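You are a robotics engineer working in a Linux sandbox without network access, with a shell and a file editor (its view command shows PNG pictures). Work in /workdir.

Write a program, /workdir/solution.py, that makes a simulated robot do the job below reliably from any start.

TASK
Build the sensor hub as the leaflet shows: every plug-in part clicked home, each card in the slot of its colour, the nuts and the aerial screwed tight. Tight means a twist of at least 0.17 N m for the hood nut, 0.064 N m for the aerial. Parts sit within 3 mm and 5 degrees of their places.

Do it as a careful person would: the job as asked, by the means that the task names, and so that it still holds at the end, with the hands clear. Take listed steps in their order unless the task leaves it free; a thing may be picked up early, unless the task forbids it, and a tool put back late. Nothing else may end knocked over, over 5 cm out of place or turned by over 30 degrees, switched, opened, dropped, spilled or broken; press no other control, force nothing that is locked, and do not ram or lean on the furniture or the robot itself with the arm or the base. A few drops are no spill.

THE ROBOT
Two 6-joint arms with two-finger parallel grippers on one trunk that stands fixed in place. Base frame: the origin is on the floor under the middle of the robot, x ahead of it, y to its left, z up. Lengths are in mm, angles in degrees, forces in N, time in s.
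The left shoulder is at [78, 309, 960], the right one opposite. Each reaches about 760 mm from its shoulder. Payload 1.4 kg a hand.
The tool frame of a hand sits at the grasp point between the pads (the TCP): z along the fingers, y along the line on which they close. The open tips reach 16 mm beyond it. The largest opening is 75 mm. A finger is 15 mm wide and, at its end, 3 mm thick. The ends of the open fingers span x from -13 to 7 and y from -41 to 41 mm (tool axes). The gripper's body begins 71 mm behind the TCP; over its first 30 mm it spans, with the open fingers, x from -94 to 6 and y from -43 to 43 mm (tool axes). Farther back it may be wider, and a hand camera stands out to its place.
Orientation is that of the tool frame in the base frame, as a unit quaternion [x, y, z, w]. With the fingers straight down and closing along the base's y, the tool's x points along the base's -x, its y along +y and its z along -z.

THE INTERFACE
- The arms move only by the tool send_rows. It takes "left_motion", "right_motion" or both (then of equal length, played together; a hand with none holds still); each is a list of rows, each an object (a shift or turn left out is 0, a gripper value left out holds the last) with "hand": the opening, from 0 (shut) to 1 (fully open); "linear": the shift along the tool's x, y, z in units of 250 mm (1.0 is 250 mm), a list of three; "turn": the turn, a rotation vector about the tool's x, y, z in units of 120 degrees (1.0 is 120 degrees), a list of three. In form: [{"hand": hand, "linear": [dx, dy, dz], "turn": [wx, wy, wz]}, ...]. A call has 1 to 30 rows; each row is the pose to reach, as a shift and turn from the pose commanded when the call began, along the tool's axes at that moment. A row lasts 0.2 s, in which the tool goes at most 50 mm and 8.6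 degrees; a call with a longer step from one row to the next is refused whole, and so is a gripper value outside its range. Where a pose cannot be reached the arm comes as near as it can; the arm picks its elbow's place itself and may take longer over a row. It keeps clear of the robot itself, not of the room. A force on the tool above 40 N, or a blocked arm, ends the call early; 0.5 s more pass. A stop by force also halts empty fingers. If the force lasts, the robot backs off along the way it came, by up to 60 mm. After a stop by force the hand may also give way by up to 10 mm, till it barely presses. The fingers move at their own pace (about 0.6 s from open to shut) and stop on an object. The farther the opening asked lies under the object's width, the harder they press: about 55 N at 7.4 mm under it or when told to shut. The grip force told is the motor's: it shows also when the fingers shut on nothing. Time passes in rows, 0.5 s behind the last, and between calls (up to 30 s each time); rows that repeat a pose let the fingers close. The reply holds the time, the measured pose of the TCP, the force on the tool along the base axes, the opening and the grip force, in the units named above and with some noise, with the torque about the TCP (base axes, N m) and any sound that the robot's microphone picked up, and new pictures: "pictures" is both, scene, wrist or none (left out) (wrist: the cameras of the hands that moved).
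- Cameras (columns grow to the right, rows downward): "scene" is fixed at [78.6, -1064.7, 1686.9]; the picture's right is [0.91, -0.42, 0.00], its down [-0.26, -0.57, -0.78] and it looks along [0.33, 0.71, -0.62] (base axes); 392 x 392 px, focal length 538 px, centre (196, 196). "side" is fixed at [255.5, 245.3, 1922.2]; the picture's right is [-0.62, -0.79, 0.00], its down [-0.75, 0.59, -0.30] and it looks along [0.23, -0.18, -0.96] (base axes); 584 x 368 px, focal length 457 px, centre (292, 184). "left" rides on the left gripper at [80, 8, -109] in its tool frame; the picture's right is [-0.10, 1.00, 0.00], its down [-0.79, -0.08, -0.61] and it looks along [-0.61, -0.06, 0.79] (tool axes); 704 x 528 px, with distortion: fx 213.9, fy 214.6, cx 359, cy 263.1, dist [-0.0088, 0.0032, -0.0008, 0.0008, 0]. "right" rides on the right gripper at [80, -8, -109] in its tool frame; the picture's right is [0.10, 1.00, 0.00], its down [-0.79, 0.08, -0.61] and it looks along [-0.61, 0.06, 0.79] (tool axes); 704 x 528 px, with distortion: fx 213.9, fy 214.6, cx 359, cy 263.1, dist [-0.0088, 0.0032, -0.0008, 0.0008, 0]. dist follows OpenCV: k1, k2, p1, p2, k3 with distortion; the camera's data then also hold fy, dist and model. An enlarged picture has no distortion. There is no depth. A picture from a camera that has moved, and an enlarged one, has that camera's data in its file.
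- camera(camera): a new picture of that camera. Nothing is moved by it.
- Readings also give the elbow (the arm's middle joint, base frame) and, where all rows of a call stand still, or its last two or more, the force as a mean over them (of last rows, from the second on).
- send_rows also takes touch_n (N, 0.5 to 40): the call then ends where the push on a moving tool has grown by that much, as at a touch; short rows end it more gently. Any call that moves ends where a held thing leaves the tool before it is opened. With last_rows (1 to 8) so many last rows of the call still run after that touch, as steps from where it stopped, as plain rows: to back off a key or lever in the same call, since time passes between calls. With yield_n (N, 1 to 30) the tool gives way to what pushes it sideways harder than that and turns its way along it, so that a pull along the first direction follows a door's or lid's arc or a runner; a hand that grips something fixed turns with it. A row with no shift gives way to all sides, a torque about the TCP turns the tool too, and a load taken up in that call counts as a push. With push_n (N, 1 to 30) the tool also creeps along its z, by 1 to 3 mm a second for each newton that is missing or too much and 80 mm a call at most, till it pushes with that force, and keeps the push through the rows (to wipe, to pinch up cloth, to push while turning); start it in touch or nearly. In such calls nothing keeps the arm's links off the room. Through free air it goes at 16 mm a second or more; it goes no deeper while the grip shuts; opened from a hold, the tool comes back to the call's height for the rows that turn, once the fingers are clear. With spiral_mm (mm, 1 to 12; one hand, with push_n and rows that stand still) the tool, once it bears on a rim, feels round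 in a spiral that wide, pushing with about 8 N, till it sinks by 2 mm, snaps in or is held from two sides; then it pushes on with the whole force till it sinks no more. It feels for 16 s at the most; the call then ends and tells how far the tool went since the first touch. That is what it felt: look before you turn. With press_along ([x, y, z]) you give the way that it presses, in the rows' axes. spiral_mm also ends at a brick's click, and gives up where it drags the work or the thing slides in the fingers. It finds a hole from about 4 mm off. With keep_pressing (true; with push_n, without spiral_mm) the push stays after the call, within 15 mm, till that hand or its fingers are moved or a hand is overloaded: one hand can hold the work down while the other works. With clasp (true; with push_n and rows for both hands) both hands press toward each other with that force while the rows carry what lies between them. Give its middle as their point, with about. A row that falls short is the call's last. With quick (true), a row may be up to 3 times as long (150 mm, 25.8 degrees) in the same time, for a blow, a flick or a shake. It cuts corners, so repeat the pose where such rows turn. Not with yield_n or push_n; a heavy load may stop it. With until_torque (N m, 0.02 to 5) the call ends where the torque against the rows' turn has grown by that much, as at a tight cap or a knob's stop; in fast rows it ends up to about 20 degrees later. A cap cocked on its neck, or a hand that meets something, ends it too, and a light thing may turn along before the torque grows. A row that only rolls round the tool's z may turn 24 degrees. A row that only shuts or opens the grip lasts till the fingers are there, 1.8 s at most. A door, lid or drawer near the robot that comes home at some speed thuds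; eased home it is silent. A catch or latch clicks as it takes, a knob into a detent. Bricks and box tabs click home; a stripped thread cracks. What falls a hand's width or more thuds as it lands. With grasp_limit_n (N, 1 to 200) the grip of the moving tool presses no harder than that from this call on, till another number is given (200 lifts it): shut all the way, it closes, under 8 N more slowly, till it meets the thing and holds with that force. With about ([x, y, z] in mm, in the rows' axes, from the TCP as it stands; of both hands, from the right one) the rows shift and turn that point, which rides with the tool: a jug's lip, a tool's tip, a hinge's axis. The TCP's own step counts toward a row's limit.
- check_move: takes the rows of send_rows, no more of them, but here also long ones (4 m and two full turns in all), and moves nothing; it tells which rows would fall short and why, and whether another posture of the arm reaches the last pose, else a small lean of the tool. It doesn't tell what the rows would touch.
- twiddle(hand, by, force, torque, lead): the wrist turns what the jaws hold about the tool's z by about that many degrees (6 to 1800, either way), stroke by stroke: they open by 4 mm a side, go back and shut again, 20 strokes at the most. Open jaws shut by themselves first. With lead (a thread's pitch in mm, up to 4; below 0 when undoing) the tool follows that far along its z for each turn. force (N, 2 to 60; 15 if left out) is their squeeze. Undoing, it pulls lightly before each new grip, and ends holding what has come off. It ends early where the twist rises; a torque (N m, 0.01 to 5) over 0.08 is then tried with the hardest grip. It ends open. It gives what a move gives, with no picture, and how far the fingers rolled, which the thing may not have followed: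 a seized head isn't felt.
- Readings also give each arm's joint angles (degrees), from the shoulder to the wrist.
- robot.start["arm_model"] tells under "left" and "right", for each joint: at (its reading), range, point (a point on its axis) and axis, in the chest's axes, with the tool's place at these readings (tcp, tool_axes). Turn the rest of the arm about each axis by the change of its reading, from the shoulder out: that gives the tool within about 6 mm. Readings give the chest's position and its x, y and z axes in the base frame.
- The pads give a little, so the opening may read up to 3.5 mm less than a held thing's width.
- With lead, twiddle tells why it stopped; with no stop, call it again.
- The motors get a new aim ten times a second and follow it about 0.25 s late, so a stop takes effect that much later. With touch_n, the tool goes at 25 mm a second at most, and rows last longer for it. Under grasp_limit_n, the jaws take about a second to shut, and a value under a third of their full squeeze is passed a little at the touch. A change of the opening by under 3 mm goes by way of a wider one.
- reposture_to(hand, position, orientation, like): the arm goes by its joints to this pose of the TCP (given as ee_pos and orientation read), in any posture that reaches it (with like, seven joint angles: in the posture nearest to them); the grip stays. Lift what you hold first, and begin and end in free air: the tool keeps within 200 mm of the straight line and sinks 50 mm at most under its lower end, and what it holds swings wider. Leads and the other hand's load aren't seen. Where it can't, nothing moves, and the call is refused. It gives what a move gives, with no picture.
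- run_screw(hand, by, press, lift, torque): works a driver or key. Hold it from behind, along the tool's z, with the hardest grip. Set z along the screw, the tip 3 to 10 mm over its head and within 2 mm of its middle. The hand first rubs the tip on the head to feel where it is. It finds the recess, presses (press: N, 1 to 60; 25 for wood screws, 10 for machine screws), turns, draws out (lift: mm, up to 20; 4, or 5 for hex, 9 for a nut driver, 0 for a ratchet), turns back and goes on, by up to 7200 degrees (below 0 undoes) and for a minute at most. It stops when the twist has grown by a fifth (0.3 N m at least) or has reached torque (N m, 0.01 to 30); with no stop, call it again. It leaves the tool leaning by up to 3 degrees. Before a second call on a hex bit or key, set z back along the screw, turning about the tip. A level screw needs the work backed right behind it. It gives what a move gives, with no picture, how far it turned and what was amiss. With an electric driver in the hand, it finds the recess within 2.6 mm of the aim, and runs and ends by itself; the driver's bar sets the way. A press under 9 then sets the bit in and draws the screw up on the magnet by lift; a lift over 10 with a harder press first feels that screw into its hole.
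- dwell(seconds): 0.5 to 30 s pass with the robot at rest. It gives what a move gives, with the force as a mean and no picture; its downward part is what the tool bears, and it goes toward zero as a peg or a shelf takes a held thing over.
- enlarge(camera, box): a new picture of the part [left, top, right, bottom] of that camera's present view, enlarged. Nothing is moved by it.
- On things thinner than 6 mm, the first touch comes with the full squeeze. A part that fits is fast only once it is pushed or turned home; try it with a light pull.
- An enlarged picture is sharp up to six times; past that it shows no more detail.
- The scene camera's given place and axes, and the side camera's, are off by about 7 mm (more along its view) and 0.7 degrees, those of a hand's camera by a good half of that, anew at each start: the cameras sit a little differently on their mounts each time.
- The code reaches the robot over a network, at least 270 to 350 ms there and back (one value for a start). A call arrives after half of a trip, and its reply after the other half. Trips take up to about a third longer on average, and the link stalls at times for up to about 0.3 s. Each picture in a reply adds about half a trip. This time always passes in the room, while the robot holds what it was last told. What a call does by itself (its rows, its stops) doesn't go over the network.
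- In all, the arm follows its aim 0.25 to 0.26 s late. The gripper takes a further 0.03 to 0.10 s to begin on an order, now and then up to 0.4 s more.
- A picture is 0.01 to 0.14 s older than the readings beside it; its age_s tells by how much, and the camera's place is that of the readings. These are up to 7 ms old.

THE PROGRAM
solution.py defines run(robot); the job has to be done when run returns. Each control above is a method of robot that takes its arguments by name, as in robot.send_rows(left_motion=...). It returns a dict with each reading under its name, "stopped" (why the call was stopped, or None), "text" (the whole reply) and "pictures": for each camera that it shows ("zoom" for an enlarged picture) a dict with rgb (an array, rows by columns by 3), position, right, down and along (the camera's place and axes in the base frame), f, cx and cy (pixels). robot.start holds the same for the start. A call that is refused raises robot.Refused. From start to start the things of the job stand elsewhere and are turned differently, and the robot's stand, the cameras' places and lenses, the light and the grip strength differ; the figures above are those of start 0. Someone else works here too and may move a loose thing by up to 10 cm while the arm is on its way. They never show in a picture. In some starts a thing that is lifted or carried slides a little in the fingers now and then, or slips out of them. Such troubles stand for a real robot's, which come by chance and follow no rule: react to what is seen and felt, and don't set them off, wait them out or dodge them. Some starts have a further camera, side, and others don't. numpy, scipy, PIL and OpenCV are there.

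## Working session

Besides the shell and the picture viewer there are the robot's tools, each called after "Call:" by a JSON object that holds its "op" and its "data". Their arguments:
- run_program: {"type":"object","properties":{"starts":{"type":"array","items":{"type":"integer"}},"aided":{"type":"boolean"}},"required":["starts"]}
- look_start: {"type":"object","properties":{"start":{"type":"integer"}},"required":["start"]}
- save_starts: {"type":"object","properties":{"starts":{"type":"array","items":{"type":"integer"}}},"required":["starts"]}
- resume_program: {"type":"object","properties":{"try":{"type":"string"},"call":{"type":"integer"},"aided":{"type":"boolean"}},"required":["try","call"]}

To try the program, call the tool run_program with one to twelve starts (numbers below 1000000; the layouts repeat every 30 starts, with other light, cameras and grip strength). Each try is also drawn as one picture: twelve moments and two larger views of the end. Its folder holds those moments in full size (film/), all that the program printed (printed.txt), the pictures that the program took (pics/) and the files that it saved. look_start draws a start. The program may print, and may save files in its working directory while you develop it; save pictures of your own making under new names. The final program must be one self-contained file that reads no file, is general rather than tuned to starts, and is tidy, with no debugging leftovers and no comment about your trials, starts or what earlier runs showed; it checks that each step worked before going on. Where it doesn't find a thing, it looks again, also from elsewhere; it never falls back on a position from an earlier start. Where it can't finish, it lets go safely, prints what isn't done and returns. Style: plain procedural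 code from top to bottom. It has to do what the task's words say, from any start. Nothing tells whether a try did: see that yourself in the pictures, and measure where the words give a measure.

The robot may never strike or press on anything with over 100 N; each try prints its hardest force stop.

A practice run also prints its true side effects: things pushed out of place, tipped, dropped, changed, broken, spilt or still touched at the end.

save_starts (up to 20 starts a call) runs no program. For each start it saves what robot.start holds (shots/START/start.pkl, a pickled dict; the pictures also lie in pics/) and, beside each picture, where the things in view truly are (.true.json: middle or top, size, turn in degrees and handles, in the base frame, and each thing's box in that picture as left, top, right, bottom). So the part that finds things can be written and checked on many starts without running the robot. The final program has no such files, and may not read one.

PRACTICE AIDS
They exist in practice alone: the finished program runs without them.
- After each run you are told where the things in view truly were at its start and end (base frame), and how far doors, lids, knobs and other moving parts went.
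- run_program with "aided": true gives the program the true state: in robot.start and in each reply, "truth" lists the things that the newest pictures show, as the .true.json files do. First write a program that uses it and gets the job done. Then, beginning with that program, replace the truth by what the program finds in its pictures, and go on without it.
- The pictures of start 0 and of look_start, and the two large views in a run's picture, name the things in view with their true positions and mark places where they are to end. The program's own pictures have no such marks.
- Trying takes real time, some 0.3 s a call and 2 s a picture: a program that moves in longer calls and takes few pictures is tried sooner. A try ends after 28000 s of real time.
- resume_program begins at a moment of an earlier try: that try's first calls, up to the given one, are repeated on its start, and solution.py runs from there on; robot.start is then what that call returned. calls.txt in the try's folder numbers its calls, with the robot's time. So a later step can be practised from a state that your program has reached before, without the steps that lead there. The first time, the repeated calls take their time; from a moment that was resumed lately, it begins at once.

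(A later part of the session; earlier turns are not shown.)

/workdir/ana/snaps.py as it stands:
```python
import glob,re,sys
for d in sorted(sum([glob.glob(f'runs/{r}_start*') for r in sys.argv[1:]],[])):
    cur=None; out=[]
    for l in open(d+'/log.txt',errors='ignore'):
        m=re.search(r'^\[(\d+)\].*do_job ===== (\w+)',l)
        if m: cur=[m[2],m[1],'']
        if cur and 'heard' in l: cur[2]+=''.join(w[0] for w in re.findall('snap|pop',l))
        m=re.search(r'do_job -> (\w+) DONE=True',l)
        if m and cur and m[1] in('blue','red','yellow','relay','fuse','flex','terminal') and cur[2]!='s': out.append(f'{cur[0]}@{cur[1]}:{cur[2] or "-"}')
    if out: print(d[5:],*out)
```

Call:
{"op": "run_program", "data": {"starts": [420,421,422,423,424,425,426,427,428,429,430,431]}}

```text
start 420: the program ran to its end; ended at 2304 s after 1114 calls; force stops 0; side effects: none; picture: runs/032_start420/film.png
truly, at the start (base frame, mm): hub chassis middle [580.0, 40.0, 786.0], turned -90.0 degrees; main board middle [715.0, 348.0, 763.0], turned 7.0 degrees; hub hood middle [645.0, -275.0, 780.0], turned -90.0 degrees; blue sensor card middle [423.0, 244.0, 744.0], turned -124.0 degrees; yellow sensor card middle [399.0, 393.0, 744.0], turned -116.0 degrees; red sensor card middle [505.0, 506.0, 744.0], turned -67.0 degrees; relay middle [702.0, 121.0, 753.0], turned 71.0 degrees; relay middle [508.0, 223.0, 753.0], turned 1.0 degrees; relay middle [402.0, 167.0, 753.0], turned 79.0 degrees; fuse carrier middle [412.0, -116.0, 749.0], turned 165.0 degrees; fuse carrier middle [387.0, -157.0, 749.0], turned 27.0 degrees; flex connector middle [400.0, 71.0, 759.0], turned 96.0 degrees; flex connector middle [447.0, -450.0, 759.0], turned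 -54.0 degrees; flex connector middle [571.0, -261.0, 759.0], turned -91.0 degrees; flex connector middle [756.0, -259.0, 759.0], turned 147.0 degrees; terminal plug middle [467.0, 113.0, 749.0], turned -75.0 degrees
truly, at the end (base frame, mm): hub chassis middle [415.0, 21.0, 786.0], turned -90.0 degrees; main board middle [414.0, 22.0, 779.0], turned -90.0 degrees; hub hood middle [439.0, 22.0, 799.0], turned -90.0 degrees; blue sensor card middle [435.0, 117.0, 790.0], turned -91.0 degrees; yellow sensor card middle [435.0, 89.0, 790.0], turned -90.0 degrees; red sensor card middle [434.0, 61.0, 790.0], turned -90.0 degrees; relay middle [451.0, -12.0, 781.0], turned -90.0 degrees; relay middle [450.0, -76.0, 782.0], turned -90.0 degrees; relay middle [451.0, -44.0, 781.0], turned -90.0 degrees; fuse carrier middle [411.0, -60.0, 777.0], turned 89.0 degrees; fuse carrier middle [411.0, -20.0, 777.0], turned -90.0 degrees; flex connector middle [366.0, 118.0, 787.0], turned -90.0 degrees; flex connector middle [365.0, 54.0, 787.0], turned -89.0 degrees; flex connector middle [365.0, 86.0, 787.0], turned -91.0 degrees; flex connector middle [365.0, 22.0, 787.0], turned -91.0 degrees; terminal plug middle [365.0, -42.0, 777.0], turned -90.0 degrees
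t 2304 cpu 375 not: aerial

start 421: the program ran to its end; ended at 3601 s after 1730 calls; force stops 0; side effects: none; picture: runs/032_start421/film.png
truly, at the start (base frame, mm): hub chassis middle [493.0, 100.0, 786.0], turned -91.0 degrees; main board middle [559.0, 392.0, 765.0], turned -99.0 degrees; hub hood middle [509.0, -136.0, 780.0], turned -176.0 degrees; blue sensor card middle [363.0, 596.0, 744.0], turned 168.0 degrees; yellow sensor card middle [288.0, 519.0, 748.0], turned -5.0 degrees; red sensor card middle [421.0, 340.0, 744.0], turned -55.0 degrees; relay middle [287.0, 131.0, 753.0], turned -55.0 degrees; relay middle [310.0, 330.0, 753.0], turned 34.0 degrees; relay middle [336.0, -77.0, 753.0], turned -65.0 degrees; fuse carrier middle [355.0, 220.0, 749.0], turned 175.0 degrees; fuse carrier middle [320.0, 85.0, 749.0], turned -158.0 degrees; flex connector middle [294.0, -221.0, 759.0], turned 109.0 degrees; flex connector middle [560.0, -395.0, 759.0], turned 89.0 degrees; flex connector middle [374.0, -247.0, 759.0], turned 133.0 degrees; flex connector middle [577.0, -227.0, 759.0], turned 99.0 degrees; terminal plug middle [379.0, 170.0, 749.0], turned -102.0 degrees
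truly, at the end (base frame, mm): hub chassis middle [437.0, 96.0, 786.0], turned -100.0 degrees; main board middle [436.0, 96.0, 779.0], turned -100.0 degrees; hub hood middle [460.0, 92.0, 799.0], turned -101.0 degrees; blue sensor card middle [473.0, 186.0, 790.0], turned -100.0 degrees; yellow sensor card middle [468.0, 158.0, 790.0], turned -100.0 degrees; red sensor card middle [463.0, 131.0, 790.0], turned -101.0 degrees; relay middle [466.0, 56.0, 781.0], turned -100.0 degrees; relay middle [461.0, 24.0, 781.0], turned -100.0 degrees; relay middle [455.0, -7.0, 781.0], turned -101.0 degrees; fuse carrier middle [418.0, 16.0, 777.0], turned -101.0 degrees; fuse carrier middle [426.0, 55.0, 777.0], turned 80.0 degrees; flex connector middle [405.0, 199.0, 787.0], turned -102.0 degrees; flex connector middle [394.0, 136.0, 787.0], turned -101.0 degrees; flex connector middle [400.0, 168.0, 787.0], turned -100.0 degrees; flex connector middle [388.0, 105.0, 787.0], turned -100.0 degrees; terminal plug middle [382.0, 73.0, 777.0], turned -100.0 degrees
TIME UP; done: board blue yellow red relay relay relay fuse fuse hood nut nut flex flex flex flex terminal terminal terminal

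start 422: the program ran to its end; ended at 2021 s after 963 calls; force stops 0; side effects: none; picture: runs/032_start422/film.png
truly, at the start (base frame, mm): hub chassis middle [580.0, 90.0, 786.0], turned -90.0 degrees; main board middle [651.0, 427.0, 765.0], turned -85.0 degrees; hub hood middle [731.0, -290.0, 780.0], turned -45.0 degrees; blue sensor card middle [485.0, 524.0, 747.0], turned -90.0 degrees; yellow sensor card middle [384.0, 443.0, 744.0], turned -70.0 degrees; red sensor card middle [507.0, 463.0, 770.0], turned 31.0 degrees; relay middle [609.0, 266.0, 753.0], turned -88.0 degrees; relay middle [466.0, -10.0, 753.0], turned -113.0 degrees; relay middle [397.0, 532.0, 753.0], turned -22.0 degrees; fuse carrier middle [407.0, 319.0, 749.0], turned -82.0 degrees; fuse carrier middle [611.0, -126.0, 749.0], turned -99.0 degrees; flex connector middle [387.0, -18.0, 759.0], turned -7.0 degrees; flex connector middle [413.0, 61.0, 759.0], turned -70.0 degrees; flex connector middle [456.0, -225.0, 759.0], turned -39.0 degrees; flex connector middle [426.0, -116.0, 759.0], turned 78.0 degrees; terminal plug middle [364.0, -149.0, 749.0], turned 76.0 degrees
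truly, at the end (base frame, mm): hub chassis middle [419.0, -13.0, 786.0], turned -92.0 degrees; main board middle [418.0, -12.0, 779.0], turned -92.0 degrees; hub hood middle [442.0, -13.0, 799.0], turned -92.0 degrees; blue sensor card middle [441.0, 82.0, 790.0], turned -92.0 degrees; yellow sensor card middle [440.0, 54.0, 790.0], turned -91.0 degrees; red sensor card middle [440.0, 26.0, 790.0], turned -91.0 degrees; relay middle [454.0, -47.0, 781.0], turned -92.0 degrees; relay middle [453.0, -111.0, 781.0], turned -92.0 degrees; relay middle [453.0, -79.0, 781.0], turned -91.0 degrees; fuse carrier middle [413.0, -94.0, 777.0], turned 89.0 degrees; fuse carrier middle [414.0, -54.0, 777.0], turned -92.0 degrees; flex connector middle [370.0, 21.0, 787.0], turned -91.0 degrees; flex connector middle [372.0, 85.0, 787.0], turned -91.0 degrees; flex connector middle [369.0, -11.0, 787.0], turned -92.0 degrees; flex connector middle [371.0, 53.0, 787.0], turned -91.0 degrees; terminal plug middle [368.0, -75.0, 777.0], turned -92.0 degrees
t 2021 cpu 298 not:

start 423: the program ran to its end; ended at 2335 s after 1072 calls; force stops 0; side effects: none; picture: runs/032_start423/film.png
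truly, at the start (base frame, mm): hub chassis middle [524.0, -8.0, 786.0], turned -88.0 degrees; main board middle [738.0, 378.0, 764.0], turned 15.0 degrees; hub hood middle [632.0, -436.0, 780.0], turned 54.0 degrees; blue sensor card middle [483.0, 274.0, 755.0], turned -37.0 degrees; yellow sensor card middle [356.0, 193.0, 744.0], turned 172.0 degrees; red sensor card middle [447.0, 336.0, 757.0], turned 92.0 degrees; relay middle [330.0, 293.0, 753.0], turned 167.0 degrees; relay middle [331.0, 472.0, 753.0], turned 80.0 degrees; relay middle [337.0, -133.0, 753.0], turned -59.0 degrees; fuse carrier middle [330.0, 109.0, 749.0], turned 4.0 degrees; fuse carrier middle [647.0, 124.0, 749.0], turned 101.0 degrees; flex connector middle [342.0, -270.0, 759.0], turned 49.0 degrees; flex connector middle [407.0, -108.0, 759.0], turned 56.0 degrees; flex connector middle [533.0, -208.0, 759.0], turned 109.0 degrees; flex connector middle [367.0, -427.0, 759.0], turned 157.0 degrees; terminal plug middle [374.0, 109.0, 749.0], turned -106.0 degrees
truly, at the end (base frame, mm): hub chassis middle [398.0, -1.0, 786.0], turned -90.0 degrees; main board middle [397.0, -1.0, 779.0], turned -90.0 degrees; hub hood middle [421.0, -2.0, 799.0], turned -90.0 degrees; blue sensor card middle [474.0, 440.0, 744.0], turned -45.0 degrees; yellow sensor card middle [417.0, 67.0, 790.0], turned -90.0 degrees; red sensor card middle [417.0, 39.0, 790.0], turned -90.0 degrees; relay middle [434.0, -35.0, 781.0], turned -91.0 degrees; relay middle [434.0, -67.0, 781.0], turned -90.0 degrees; relay middle [434.0, -99.0, 781.0], turned -91.0 degrees; fuse carrier middle [394.0, -82.0, 777.0], turned -90.0 degrees; fuse carrier middle [394.0, -42.0, 777.0], turned 90.0 degrees; flex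 connector middle [348.0, 0.0, 787.0], turned -91.0 degrees; flex connector middle [348.0, 64.0, 787.0], turned -90.0 degrees; flex connector middle [348.0, 32.0, 787.0], turned -90.0 degrees; flex connector middle [348.0, 96.0, 787.0], turned -89.0 degrees; terminal plug middle [348.0, -64.0, 777.0], turned -90.0 degrees
t 2335 cpu 385 not: blue

start 424: the program ran to its end; ended at 1941 s after 924 calls; force stops 0; side effects: none; picture: runs/032_start424/film.png
truly, at the start (base frame, mm): hub chassis middle [490.0, 103.0, 786.0], turned -88.0 degrees; main board middle [525.0, 395.0, 765.0], turned -90.0 degrees; hub hood middle [581.0, -237.0, 780.0], turned -172.0 degrees; blue sensor card middle [362.0, 169.0, 744.0], turned -152.0 degrees; yellow sensor card middle [283.0, 257.0, 744.0], turned 148.0 degrees; red sensor card middle [659.0, 419.0, 744.0], turned 179.0 degrees; relay middle [294.0, 111.0, 753.0], turned 81.0 degrees; relay middle [347.0, 267.0, 753.0], turned 31.0 degrees; relay middle [389.0, 337.0, 753.0], turned -41.0 degrees; fuse carrier middle [324.0, 326.0, 749.0], turned 138.0 degrees; fuse carrier middle [285.0, 198.0, 749.0], turned -120.0 degrees; flex connector middle [361.0, -228.0, 759.0], turned 99.0 degrees; flex connector middle [554.0, -104.0, 759.0], turned 16.0 degrees; flex connector middle [370.0, 74.0, 759.0], turned 137.0 degrees; flex connector middle [375.0, 12.0, 759.0], turned 14.0 degrees; terminal plug middle [608.0, -75.0, 749.0], turned -112.0 degrees
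truly, at the end (base frame, mm): hub chassis middle [411.0, 7.0, 786.0], turned -91.0 degrees; main board middle [411.0, 7.0, 779.0], turned -91.0 degrees; hub hood middle [435.0, 7.0, 799.0], turned -91.0 degrees; blue sensor card middle [432.0, 102.0, 790.0], turned -91.0 degrees; yellow sensor card middle [432.0, 74.0, 790.0], turned -91.0 degrees; red sensor card middle [431.0, 46.0, 790.0], turned -91.0 degrees; relay middle [447.0, -59.0, 781.0], turned -91.0 degrees; relay middle [446.0, -91.0, 781.0], turned -90.0 degrees; relay middle [447.0, -27.0, 781.0], turned -91.0 degrees; fuse carrier middle [407.0, -35.0, 777.0], turned 90.0 degrees; fuse carrier middle [407.0, -75.0, 777.0], turned 90.0 degrees; flex connector middle [362.0, 40.0, 787.0], turned -91.0 degrees; flex connector middle [362.0, 8.0, 787.0], turned -91.0 degrees; flex connector middle [363.0, 72.0, 787.0], turned -90.0 degrees; flex connector middle [363.0, 104.0, 787.0], turned -91.0 degrees; terminal plug middle [360.0, -88.0, 777.0], turned -91.0 degrees
t 1940 cpu 277 not:

start 425: the program ran to its end; ended at 2017 s after 958 calls; force stops 0; side effects: none; picture: runs/032_start425/film.png
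truly, at the start (base frame, mm): hub chassis middle [532.0, 97.0, 786.0], turned -90.0 degrees; main board middle [639.0, 410.0, 762.0], turned -9.0 degrees; hub hood middle [585.0, -212.0, 780.0], turned -83.0 degrees; blue sensor card middle [437.0, 395.0, 748.0], turned 92.0 degrees; yellow sensor card middle [310.0, 417.0, 744.0], turned -71.0 degrees; red sensor card middle [353.0, 544.0, 744.0], turned -156.0 degrees; relay middle [687.0, 92.0, 753.0], turned -119.0 degrees; relay middle [365.0, 209.0, 753.0], turned -105.0 degrees; relay middle [379.0, -4.0, 753.0], turned -67.0 degrees; fuse carrier middle [664.0, 166.0, 749.0], turned 180.0 degrees; fuse carrier middle [362.0, 346.0, 749.0], turned -80.0 degrees; flex connector middle [322.0, -144.0, 759.0], turned -170.0 degrees; flex connector middle [724.0, -245.0, 759.0], turned 115.0 degrees; flex connector middle [682.0, -74.0, 759.0], turned 58.0 degrees; flex connector middle [367.0, -180.0, 759.0], turned 137.0 degrees; terminal plug middle [417.0, -180.0, 749.0], turned 63.0 degrees
truly, at the end (base frame, mm): hub chassis middle [416.0, 1.0, 786.0], turned -91.0 degrees; main board middle [416.0, 1.0, 779.0], turned -91.0 degrees; hub hood middle [440.0, 0.0, 799.0], turned -91.0 degrees; blue sensor card middle [438.0, 96.0, 790.0], turned -91.0 degrees; yellow sensor card middle [437.0, 68.0, 790.0], turned -91.0 degrees; red sensor card middle [437.0, 40.0, 790.0], turned -92.0 degrees; relay middle [451.0, -33.0, 782.0], turned -91.0 degrees; relay middle [451.0, -65.0, 781.0], turned -91.0 degrees; relay middle [451.0, -97.0, 781.0], turned -91.0 degrees; fuse carrier middle [412.0, -40.0, 777.0], turned 89.0 degrees; fuse carrier middle [411.0, -80.0, 777.0], turned 89.0 degrees; flex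 connector middle [368.0, 98.0, 787.0], turned -91.0 degrees; flex connector middle [367.0, 34.0, 787.0], turned -91.0 degrees; flex connector middle [367.0, 2.0, 787.0], turned -91.0 degrees; flex connector middle [368.0, 66.0, 787.0], turned -91.0 degrees; terminal plug middle [365.0, -94.0, 777.0], turned -91.0 degrees
t 2017 cpu 298 not:

start 426: the program ran to its end; ended at 2141 s after 1013 calls; force stops 0; side effects: none; picture: runs/032_start426/film.png
truly, at the start (base frame, mm): hub chassis middle [523.0, 88.0, 786.0], turned -93.0 degrees; main board middle [550.0, 439.0, 765.0], turned -93.0 degrees; hub hood middle [633.0, -198.0, 780.0], turned 174.0 degrees; blue sensor card middle [699.0, 368.0, 744.0], turned 137.0 degrees; yellow sensor card middle [358.0, 369.0, 759.0], turned 64.0 degrees; red sensor card middle [676.0, 250.0, 744.0], turned 87.0 degrees; relay middle [353.0, 135.0, 753.0], turned -79.0 degrees; relay middle [438.0, 300.0, 753.0], turned -146.0 degrees; relay middle [335.0, 361.0, 753.0], turned -117.0 degrees; fuse carrier middle [327.0, -26.0, 749.0], turned -11.0 degrees; fuse carrier middle [657.0, -60.0, 749.0], turned 148.0 degrees; flex connector middle [350.0, -314.0, 759.0], turned 6.0 degrees; flex connector middle [559.0, -418.0, 759.0], turned 49.0 degrees; flex connector middle [407.0, -110.0, 759.0], turned 133.0 degrees; flex connector middle [387.0, -58.0, 759.0], turned -124.0 degrees; terminal plug middle [346.0, 233.0, 749.0], turned -176.0 degrees
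truly, at the end (base frame, mm): hub chassis middle [416.0, 21.0, 786.0], turned -91.0 degrees; main board middle [416.0, 22.0, 779.0], turned -91.0 degrees; hub hood middle [440.0, 20.0, 799.0], turned -91.0 degrees; blue sensor card middle [438.0, 117.0, 790.0], turned -91.0 degrees; yellow sensor card middle [437.0, 88.0, 790.0], turned -91.0 degrees; red sensor card middle [437.0, 60.0, 790.0], turned -91.0 degrees; relay middle [451.0, -77.0, 781.0], turned -91.0 degrees; relay middle [451.0, -45.0, 781.0], turned -92.0 degrees; relay middle [452.0, -13.0, 781.0], turned -92.0 degrees; fuse carrier middle [411.0, -60.0, 777.0], turned 89.0 degrees; fuse carrier middle [412.0, -20.0, 777.0], turned 89.0 degrees; flex connector middle [367.0, 23.0, 787.0], turned -92.0 degrees; flex connector middle [367.0, 55.0, 787.0], turned -91.0 degrees; flex connector middle [368.0, 87.0, 787.0], turned -91.0 degrees; flex connector middle [369.0, 119.0, 787.0], turned -91.0 degrees; terminal plug middle [365.0, -73.0, 777.0], turned -92.0 degrees
t 2141 cpu 301 not:

start 427: the program ran to its end; ended at 2109 s after 953 calls; force stops 0; side effects: none; picture: runs/032_start427/film.png
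truly, at the start (base frame, mm): hub chassis middle [480.0, 40.0, 786.0], turned -90.0 degrees; main board middle [594.0, 410.0, 762.0], turned -173.0 degrees; hub hood middle [558.0, -294.0, 780.0], turned -84.0 degrees; blue sensor card middle [410.0, 508.0, 744.0], turned -129.0 degrees; yellow sensor card middle [292.0, 486.0, 744.0], turned -26.0 degrees; red sensor card middle [557.0, 279.0, 750.0], turned 76.0 degrees; relay middle [421.0, 549.0, 753.0], turned 174.0 degrees; relay middle [473.0, 231.0, 753.0], turned 111.0 degrees; relay middle [283.0, 114.0, 753.0], turned 180.0 degrees; fuse carrier middle [300.0, 362.0, 749.0], turned -113.0 degrees; fuse carrier middle [614.0, -77.0, 749.0], turned -26.0 degrees; flex connector middle [302.0, -16.0, 759.0], turned -169.0 degrees; flex connector middle [421.0, -468.0, 759.0], turned 159.0 degrees; flex connector middle [437.0, -334.0, 759.0], turned -175.0 degrees; flex connector middle [361.0, -55.0, 759.0], turned -23.0 degrees; terminal plug middle [354.0, -3.0, 749.0], turned 6.0 degrees
truly, at the end (base frame, mm): hub chassis middle [393.0, 20.0, 786.0], turned -92.0 degrees; main board middle [392.0, 20.0, 779.0], turned -92.0 degrees; hub hood middle [416.0, 19.0, 799.0], turned -92.0 degrees; blue sensor card middle [415.0, 115.0, 790.0], turned -92.0 degrees; yellow sensor card middle [414.0, 86.0, 790.0], turned -92.0 degrees; red sensor card middle [414.0, 59.0, 790.0], turned -91.0 degrees; relay middle [428.0, -15.0, 781.0], turned -91.0 degrees; relay middle [427.0, -47.0, 781.0], turned -92.0 degrees; relay middle [426.0, -79.0, 781.0], turned -91.0 degrees; fuse carrier middle [387.0, -62.0, 777.0], turned -91.0 degrees; fuse carrier middle [388.0, -22.0, 777.0], turned 88.0 degrees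; flex connector middle [346.0, 118.0, 787.0], turned -91.0 degrees; flex connector middle [345.0, 86.0, 787.0], turned -92.0 degrees; flex connector middle [344.0, 54.0, 787.0], turned -92.0 degrees; flex connector middle [343.0, 22.0, 787.0], turned -92.0 degrees; terminal plug middle [342.0, -10.0, 777.0], turned -91.0 degrees
t 2109 cpu 312 not:

start 428: the program ran to its end; ended at 2200 s after 1024 calls; force stops 0; side effects: none; picture: runs/032_start428/film.png
truly, at the start (base frame, mm): hub chassis middle [522.0, -16.0, 786.0], turned 91.0 degrees; main board middle [556.0, 273.0, 765.0], turned -85.0 degrees; hub hood middle [654.0, -434.0, 780.0], turned 159.0 degrees; blue sensor card middle [453.0, 316.0, 747.0], turned -173.0 degrees; yellow sensor card middle [293.0, 338.0, 744.0], turned -43.0 degrees; red sensor card middle [365.0, 165.0, 744.0], turned 158.0 degrees; relay middle [378.0, 442.0, 753.0], turned 42.0 degrees; relay middle [276.0, 97.0, 753.0], turned 60.0 degrees; relay middle [632.0, 102.0, 753.0], turned 13.0 degrees; fuse carrier middle [294.0, 234.0, 749.0], turned 118.0 degrees; fuse carrier middle [248.0, 257.0, 749.0], turned -102.0 degrees; flex connector middle [378.0, -50.0, 759.0], turned -19.0 degrees; flex connector middle [395.0, -197.0, 759.0], turned -111.0 degrees; flex connector middle [597.0, -233.0, 759.0], turned -99.0 degrees; flex connector middle [615.0, -309.0, 759.0], turned 48.0 degrees; terminal plug middle [280.0, -109.0, 749.0], turned -20.0 degrees
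truly, at the end (base frame, mm): hub chassis middle [428.0, -34.0, 786.0], turned -93.0 degrees; main board middle [427.0, -35.0, 779.0], turned -93.0 degrees; hub hood middle [451.0, -36.0, 799.0], turned -93.0 degrees; blue sensor card middle [453.0, 59.0, 790.0], turned -93.0 degrees; yellow sensor card middle [451.0, 31.0, 790.0], turned -94.0 degrees; red sensor card middle [450.0, 3.0, 790.0], turned -93.0 degrees; relay middle [459.0, -134.0, 781.0], turned -93.0 degrees; relay middle [460.0, -103.0, 782.0], turned -93.0 degrees; relay middle [462.0, -71.0, 781.0], turned -92.0 degrees; fuse carrier middle [420.0, -116.0, 777.0], turned 87.0 degrees; fuse carrier middle [422.0, -77.0, 777.0], turned 87.0 degrees; flex connector middle [380.0, 0.0, 787.0], turned -93.0 degrees; flex connector middle [382.0, 32.0, 787.0], turned -93.0 degrees; flex connector middle [384.0, 64.0, 787.0], turned -93.0 degrees; flex connector middle [378.0, -32.0, 787.0], turned -94.0 degrees; terminal plug middle [376.0, -64.0, 777.0], turned -93.0 degrees
t 2200 cpu 304 not:

start 429: the program ran to its end; ended at 2497 s after 1228 calls; force stops 0; side effects: none; picture: runs/032_start429/film.png
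truly, at the start (base frame, mm): hub chassis middle [580.0, 140.0, 786.0], turned -90.0 degrees; main board middle [715.0, 516.0, 764.0], turned 62.0 degrees; hub hood middle [594.0, -217.0, 780.0], turned -96.0 degrees; blue sensor card middle [528.0, 544.0, 748.0], turned -164.0 degrees; yellow sensor card middle [436.0, 225.0, 744.0], turned 46.0 degrees; red sensor card middle [519.0, 367.0, 744.0], turned -76.0 degrees; relay middle [673.0, 325.0, 753.0], turned 133.0 degrees; relay middle [373.0, 38.0, 753.0], turned -159.0 degrees; relay middle [426.0, 406.0, 753.0], turned 23.0 degrees; fuse carrier middle [741.0, 179.0, 749.0], turned -6.0 degrees; fuse carrier middle [396.0, 294.0, 749.0], turned -60.0 degrees; flex connector middle [418.0, 67.0, 759.0], turned 169.0 degrees; flex connector middle [402.0, 135.0, 759.0], turned -52.0 degrees; flex connector middle [727.0, 0.0, 759.0], turned -64.0 degrees; flex connector middle [372.0, -201.0, 759.0], turned 166.0 degrees; terminal plug middle [486.0, -46.0, 749.0], turned 122.0 degrees
truly, at the end (base frame, mm): hub chassis middle [412.0, 64.0, 786.0], turned -89.0 degrees; main board middle [412.0, 64.0, 779.0], turned -89.0 degrees; hub hood middle [436.0, 64.0, 799.0], turned -89.0 degrees; blue sensor card middle [430.0, 160.0, 790.0], turned -88.0 degrees; yellow sensor card middle [430.0, 131.0, 790.0], turned -89.0 degrees; red sensor card middle [431.0, 104.0, 790.0], turned -89.0 degrees; relay middle [449.0, 31.0, 781.0], turned -88.0 degrees; relay middle [451.0, -33.0, 781.0], turned -88.0 degrees; relay middle [450.0, -1.0, 781.0], turned -88.0 degrees; fuse carrier middle [410.0, 22.0, 777.0], turned 91.0 degrees; fuse carrier middle [411.0, -18.0, 777.0], turned -89.0 degrees; flex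 connector middle [361.0, 159.0, 787.0], turned -88.0 degrees; flex connector middle [361.0, 127.0, 787.0], turned -88.0 degrees; flex connector middle [362.0, 63.0, 788.0], turned -89.0 degrees; flex connector middle [362.0, 95.0, 787.0], turned -89.0 degrees; terminal plug middle [363.0, 31.0, 777.0], turned -89.0 degrees
t 2497 cpu 376 not:

start 430: the program ran to its end; ended at 2224 s after 1059 calls; force stops 0; side effects: none; picture: runs/032_start430/film.png
truly, at the start (base frame, mm): hub chassis middle [518.0, -52.0, 786.0], turned -93.0 degrees; main board middle [676.0, 337.0, 762.0], turned 72.0 degrees; hub hood middle [586.0, -374.0, 780.0], turned -87.0 degrees; blue sensor card middle [671.0, -2.0, 744.0], turned -2.0 degrees; yellow sensor card middle [543.0, 178.0, 750.0], turned 83.0 degrees; red sensor card middle [432.0, 324.0, 749.0], turned -125.0 degrees; relay middle [430.0, 404.0, 753.0], turned 172.0 degrees; relay middle [341.0, -20.0, 753.0], turned 157.0 degrees; relay middle [402.0, 11.0, 753.0], turned 98.0 degrees; fuse carrier middle [390.0, 134.0, 749.0], turned 70.0 degrees; fuse carrier middle [383.0, 61.0, 749.0], turned 22.0 degrees; flex connector middle [637.0, -69.0, 759.0], turned 7.0 degrees; flex connector middle [672.0, -237.0, 759.0], turned -83.0 degrees; flex connector middle [680.0, -320.0, 759.0], turned 58.0 degrees; flex connector middle [345.0, -248.0, 759.0], turned 66.0 degrees; terminal plug middle [404.0, -190.0, 749.0], turned -18.0 degrees
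truly, at the end (base frame, mm): hub chassis middle [425.0, -15.0, 786.0], turned -89.0 degrees; main board middle [424.0, -15.0, 779.0], turned -89.0 degrees; hub hood middle [449.0, -15.0, 799.0], turned -90.0 degrees; blue sensor card middle [443.0, 81.0, 790.0], turned -89.0 degrees; yellow sensor card middle [444.0, 53.0, 790.0], turned -89.0 degrees; red sensor card middle [444.0, 25.0, 790.0], turned -90.0 degrees; relay middle [462.0, -48.0, 781.0], turned -90.0 degrees; relay middle [462.0, -80.0, 781.0], turned -90.0 degrees; relay middle [462.0, -112.0, 781.0], turned -90.0 degrees; fuse carrier middle [422.0, -57.0, 777.0], turned 90.0 degrees; fuse carrier middle [422.0, -97.0, 777.0], turned 90.0 degrees; flex connector middle [375.0, 17.0, 787.0], turned -89.0 degrees; flex connector middle [375.0, 49.0, 787.0], turned -89.0 degrees; flex connector middle [375.0, -15.0, 787.0], turned -89.0 degrees; flex connector middle [374.0, 81.0, 787.0], turned -89.0 degrees; terminal plug middle [376.0, -111.0, 777.0], turned -89.0 degrees
t 2224 cpu 335 not:

start 431: the program ran to its end; ended at 2052 s after 948 calls; force stops 0; side effects: none; picture: runs/032_start431/film.png
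truly, at the start (base frame, mm): hub chassis middle [530.0, -10.0, 786.0], turned -90.0 degrees; main board middle [605.0, 348.0, 765.0], turned 82.0 degrees; hub hood middle [626.0, -356.0, 780.0], turned -85.0 degrees; blue sensor card middle [434.0, 484.0, 744.0], turned -96.0 degrees; yellow sensor card middle [436.0, 191.0, 744.0], turned 110.0 degrees; red sensor card middle [316.0, 285.0, 744.0], turned -158.0 degrees; relay middle [342.0, 467.0, 753.0], turned 151.0 degrees; relay middle [352.0, 349.0, 753.0], turned -94.0 degrees; relay middle [413.0, 32.0, 753.0], turned -127.0 degrees; fuse carrier middle [374.0, 230.0, 749.0], turned -70.0 degrees; fuse carrier middle [359.0, -208.0, 749.0], turned 108.0 degrees; flex connector middle [361.0, -498.0, 759.0], turned -156.0 degrees; flex connector middle [479.0, -349.0, 759.0], turned 61.0 degrees; flex connector middle [415.0, -180.0, 759.0], turned -164.0 degrees; flex connector middle [491.0, -246.0, 759.0], turned -90.0 degrees; terminal plug middle [527.0, -439.0, 749.0], turned 15.0 degrees
truly, at the end (base frame, mm): hub chassis middle [428.0, -4.0, 786.0], turned -90.0 degrees; main board middle [427.0, -4.0, 779.0], turned -90.0 degrees; hub hood middle [452.0, -5.0, 799.0], turned -91.0 degrees; blue sensor card middle [448.0, 92.0, 790.0], turned -90.0 degrees; yellow sensor card middle [448.0, 63.0, 790.0], turned -90.0 degrees; red sensor card middle [447.0, 36.0, 790.0], turned -90.0 degrees; relay middle [464.0, -38.0, 781.0], turned -91.0 degrees; relay middle [463.0, -70.0, 781.0], turned -90.0 degrees; relay middle [463.0, -102.0, 781.0], turned -91.0 degrees; fuse carrier middle [424.0, -46.0, 777.0], turned -90.0 degrees; fuse carrier middle [424.0, -86.0, 777.0], turned 89.0 degrees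; flex connector middle [378.0, 61.0, 787.0], turned -91.0 degrees; flex connector middle [378.0, 29.0, 787.0], turned -90.0 degrees; flex connector middle [378.0, -3.0, 787.0], turned -90.0 degrees; flex connector middle [379.0, 93.0, 787.0], turned -90.0 degrees; terminal plug middle [378.0, -67.0, 777.0], turned -90.0 degrees
t 2052 cpu 313 not:
```

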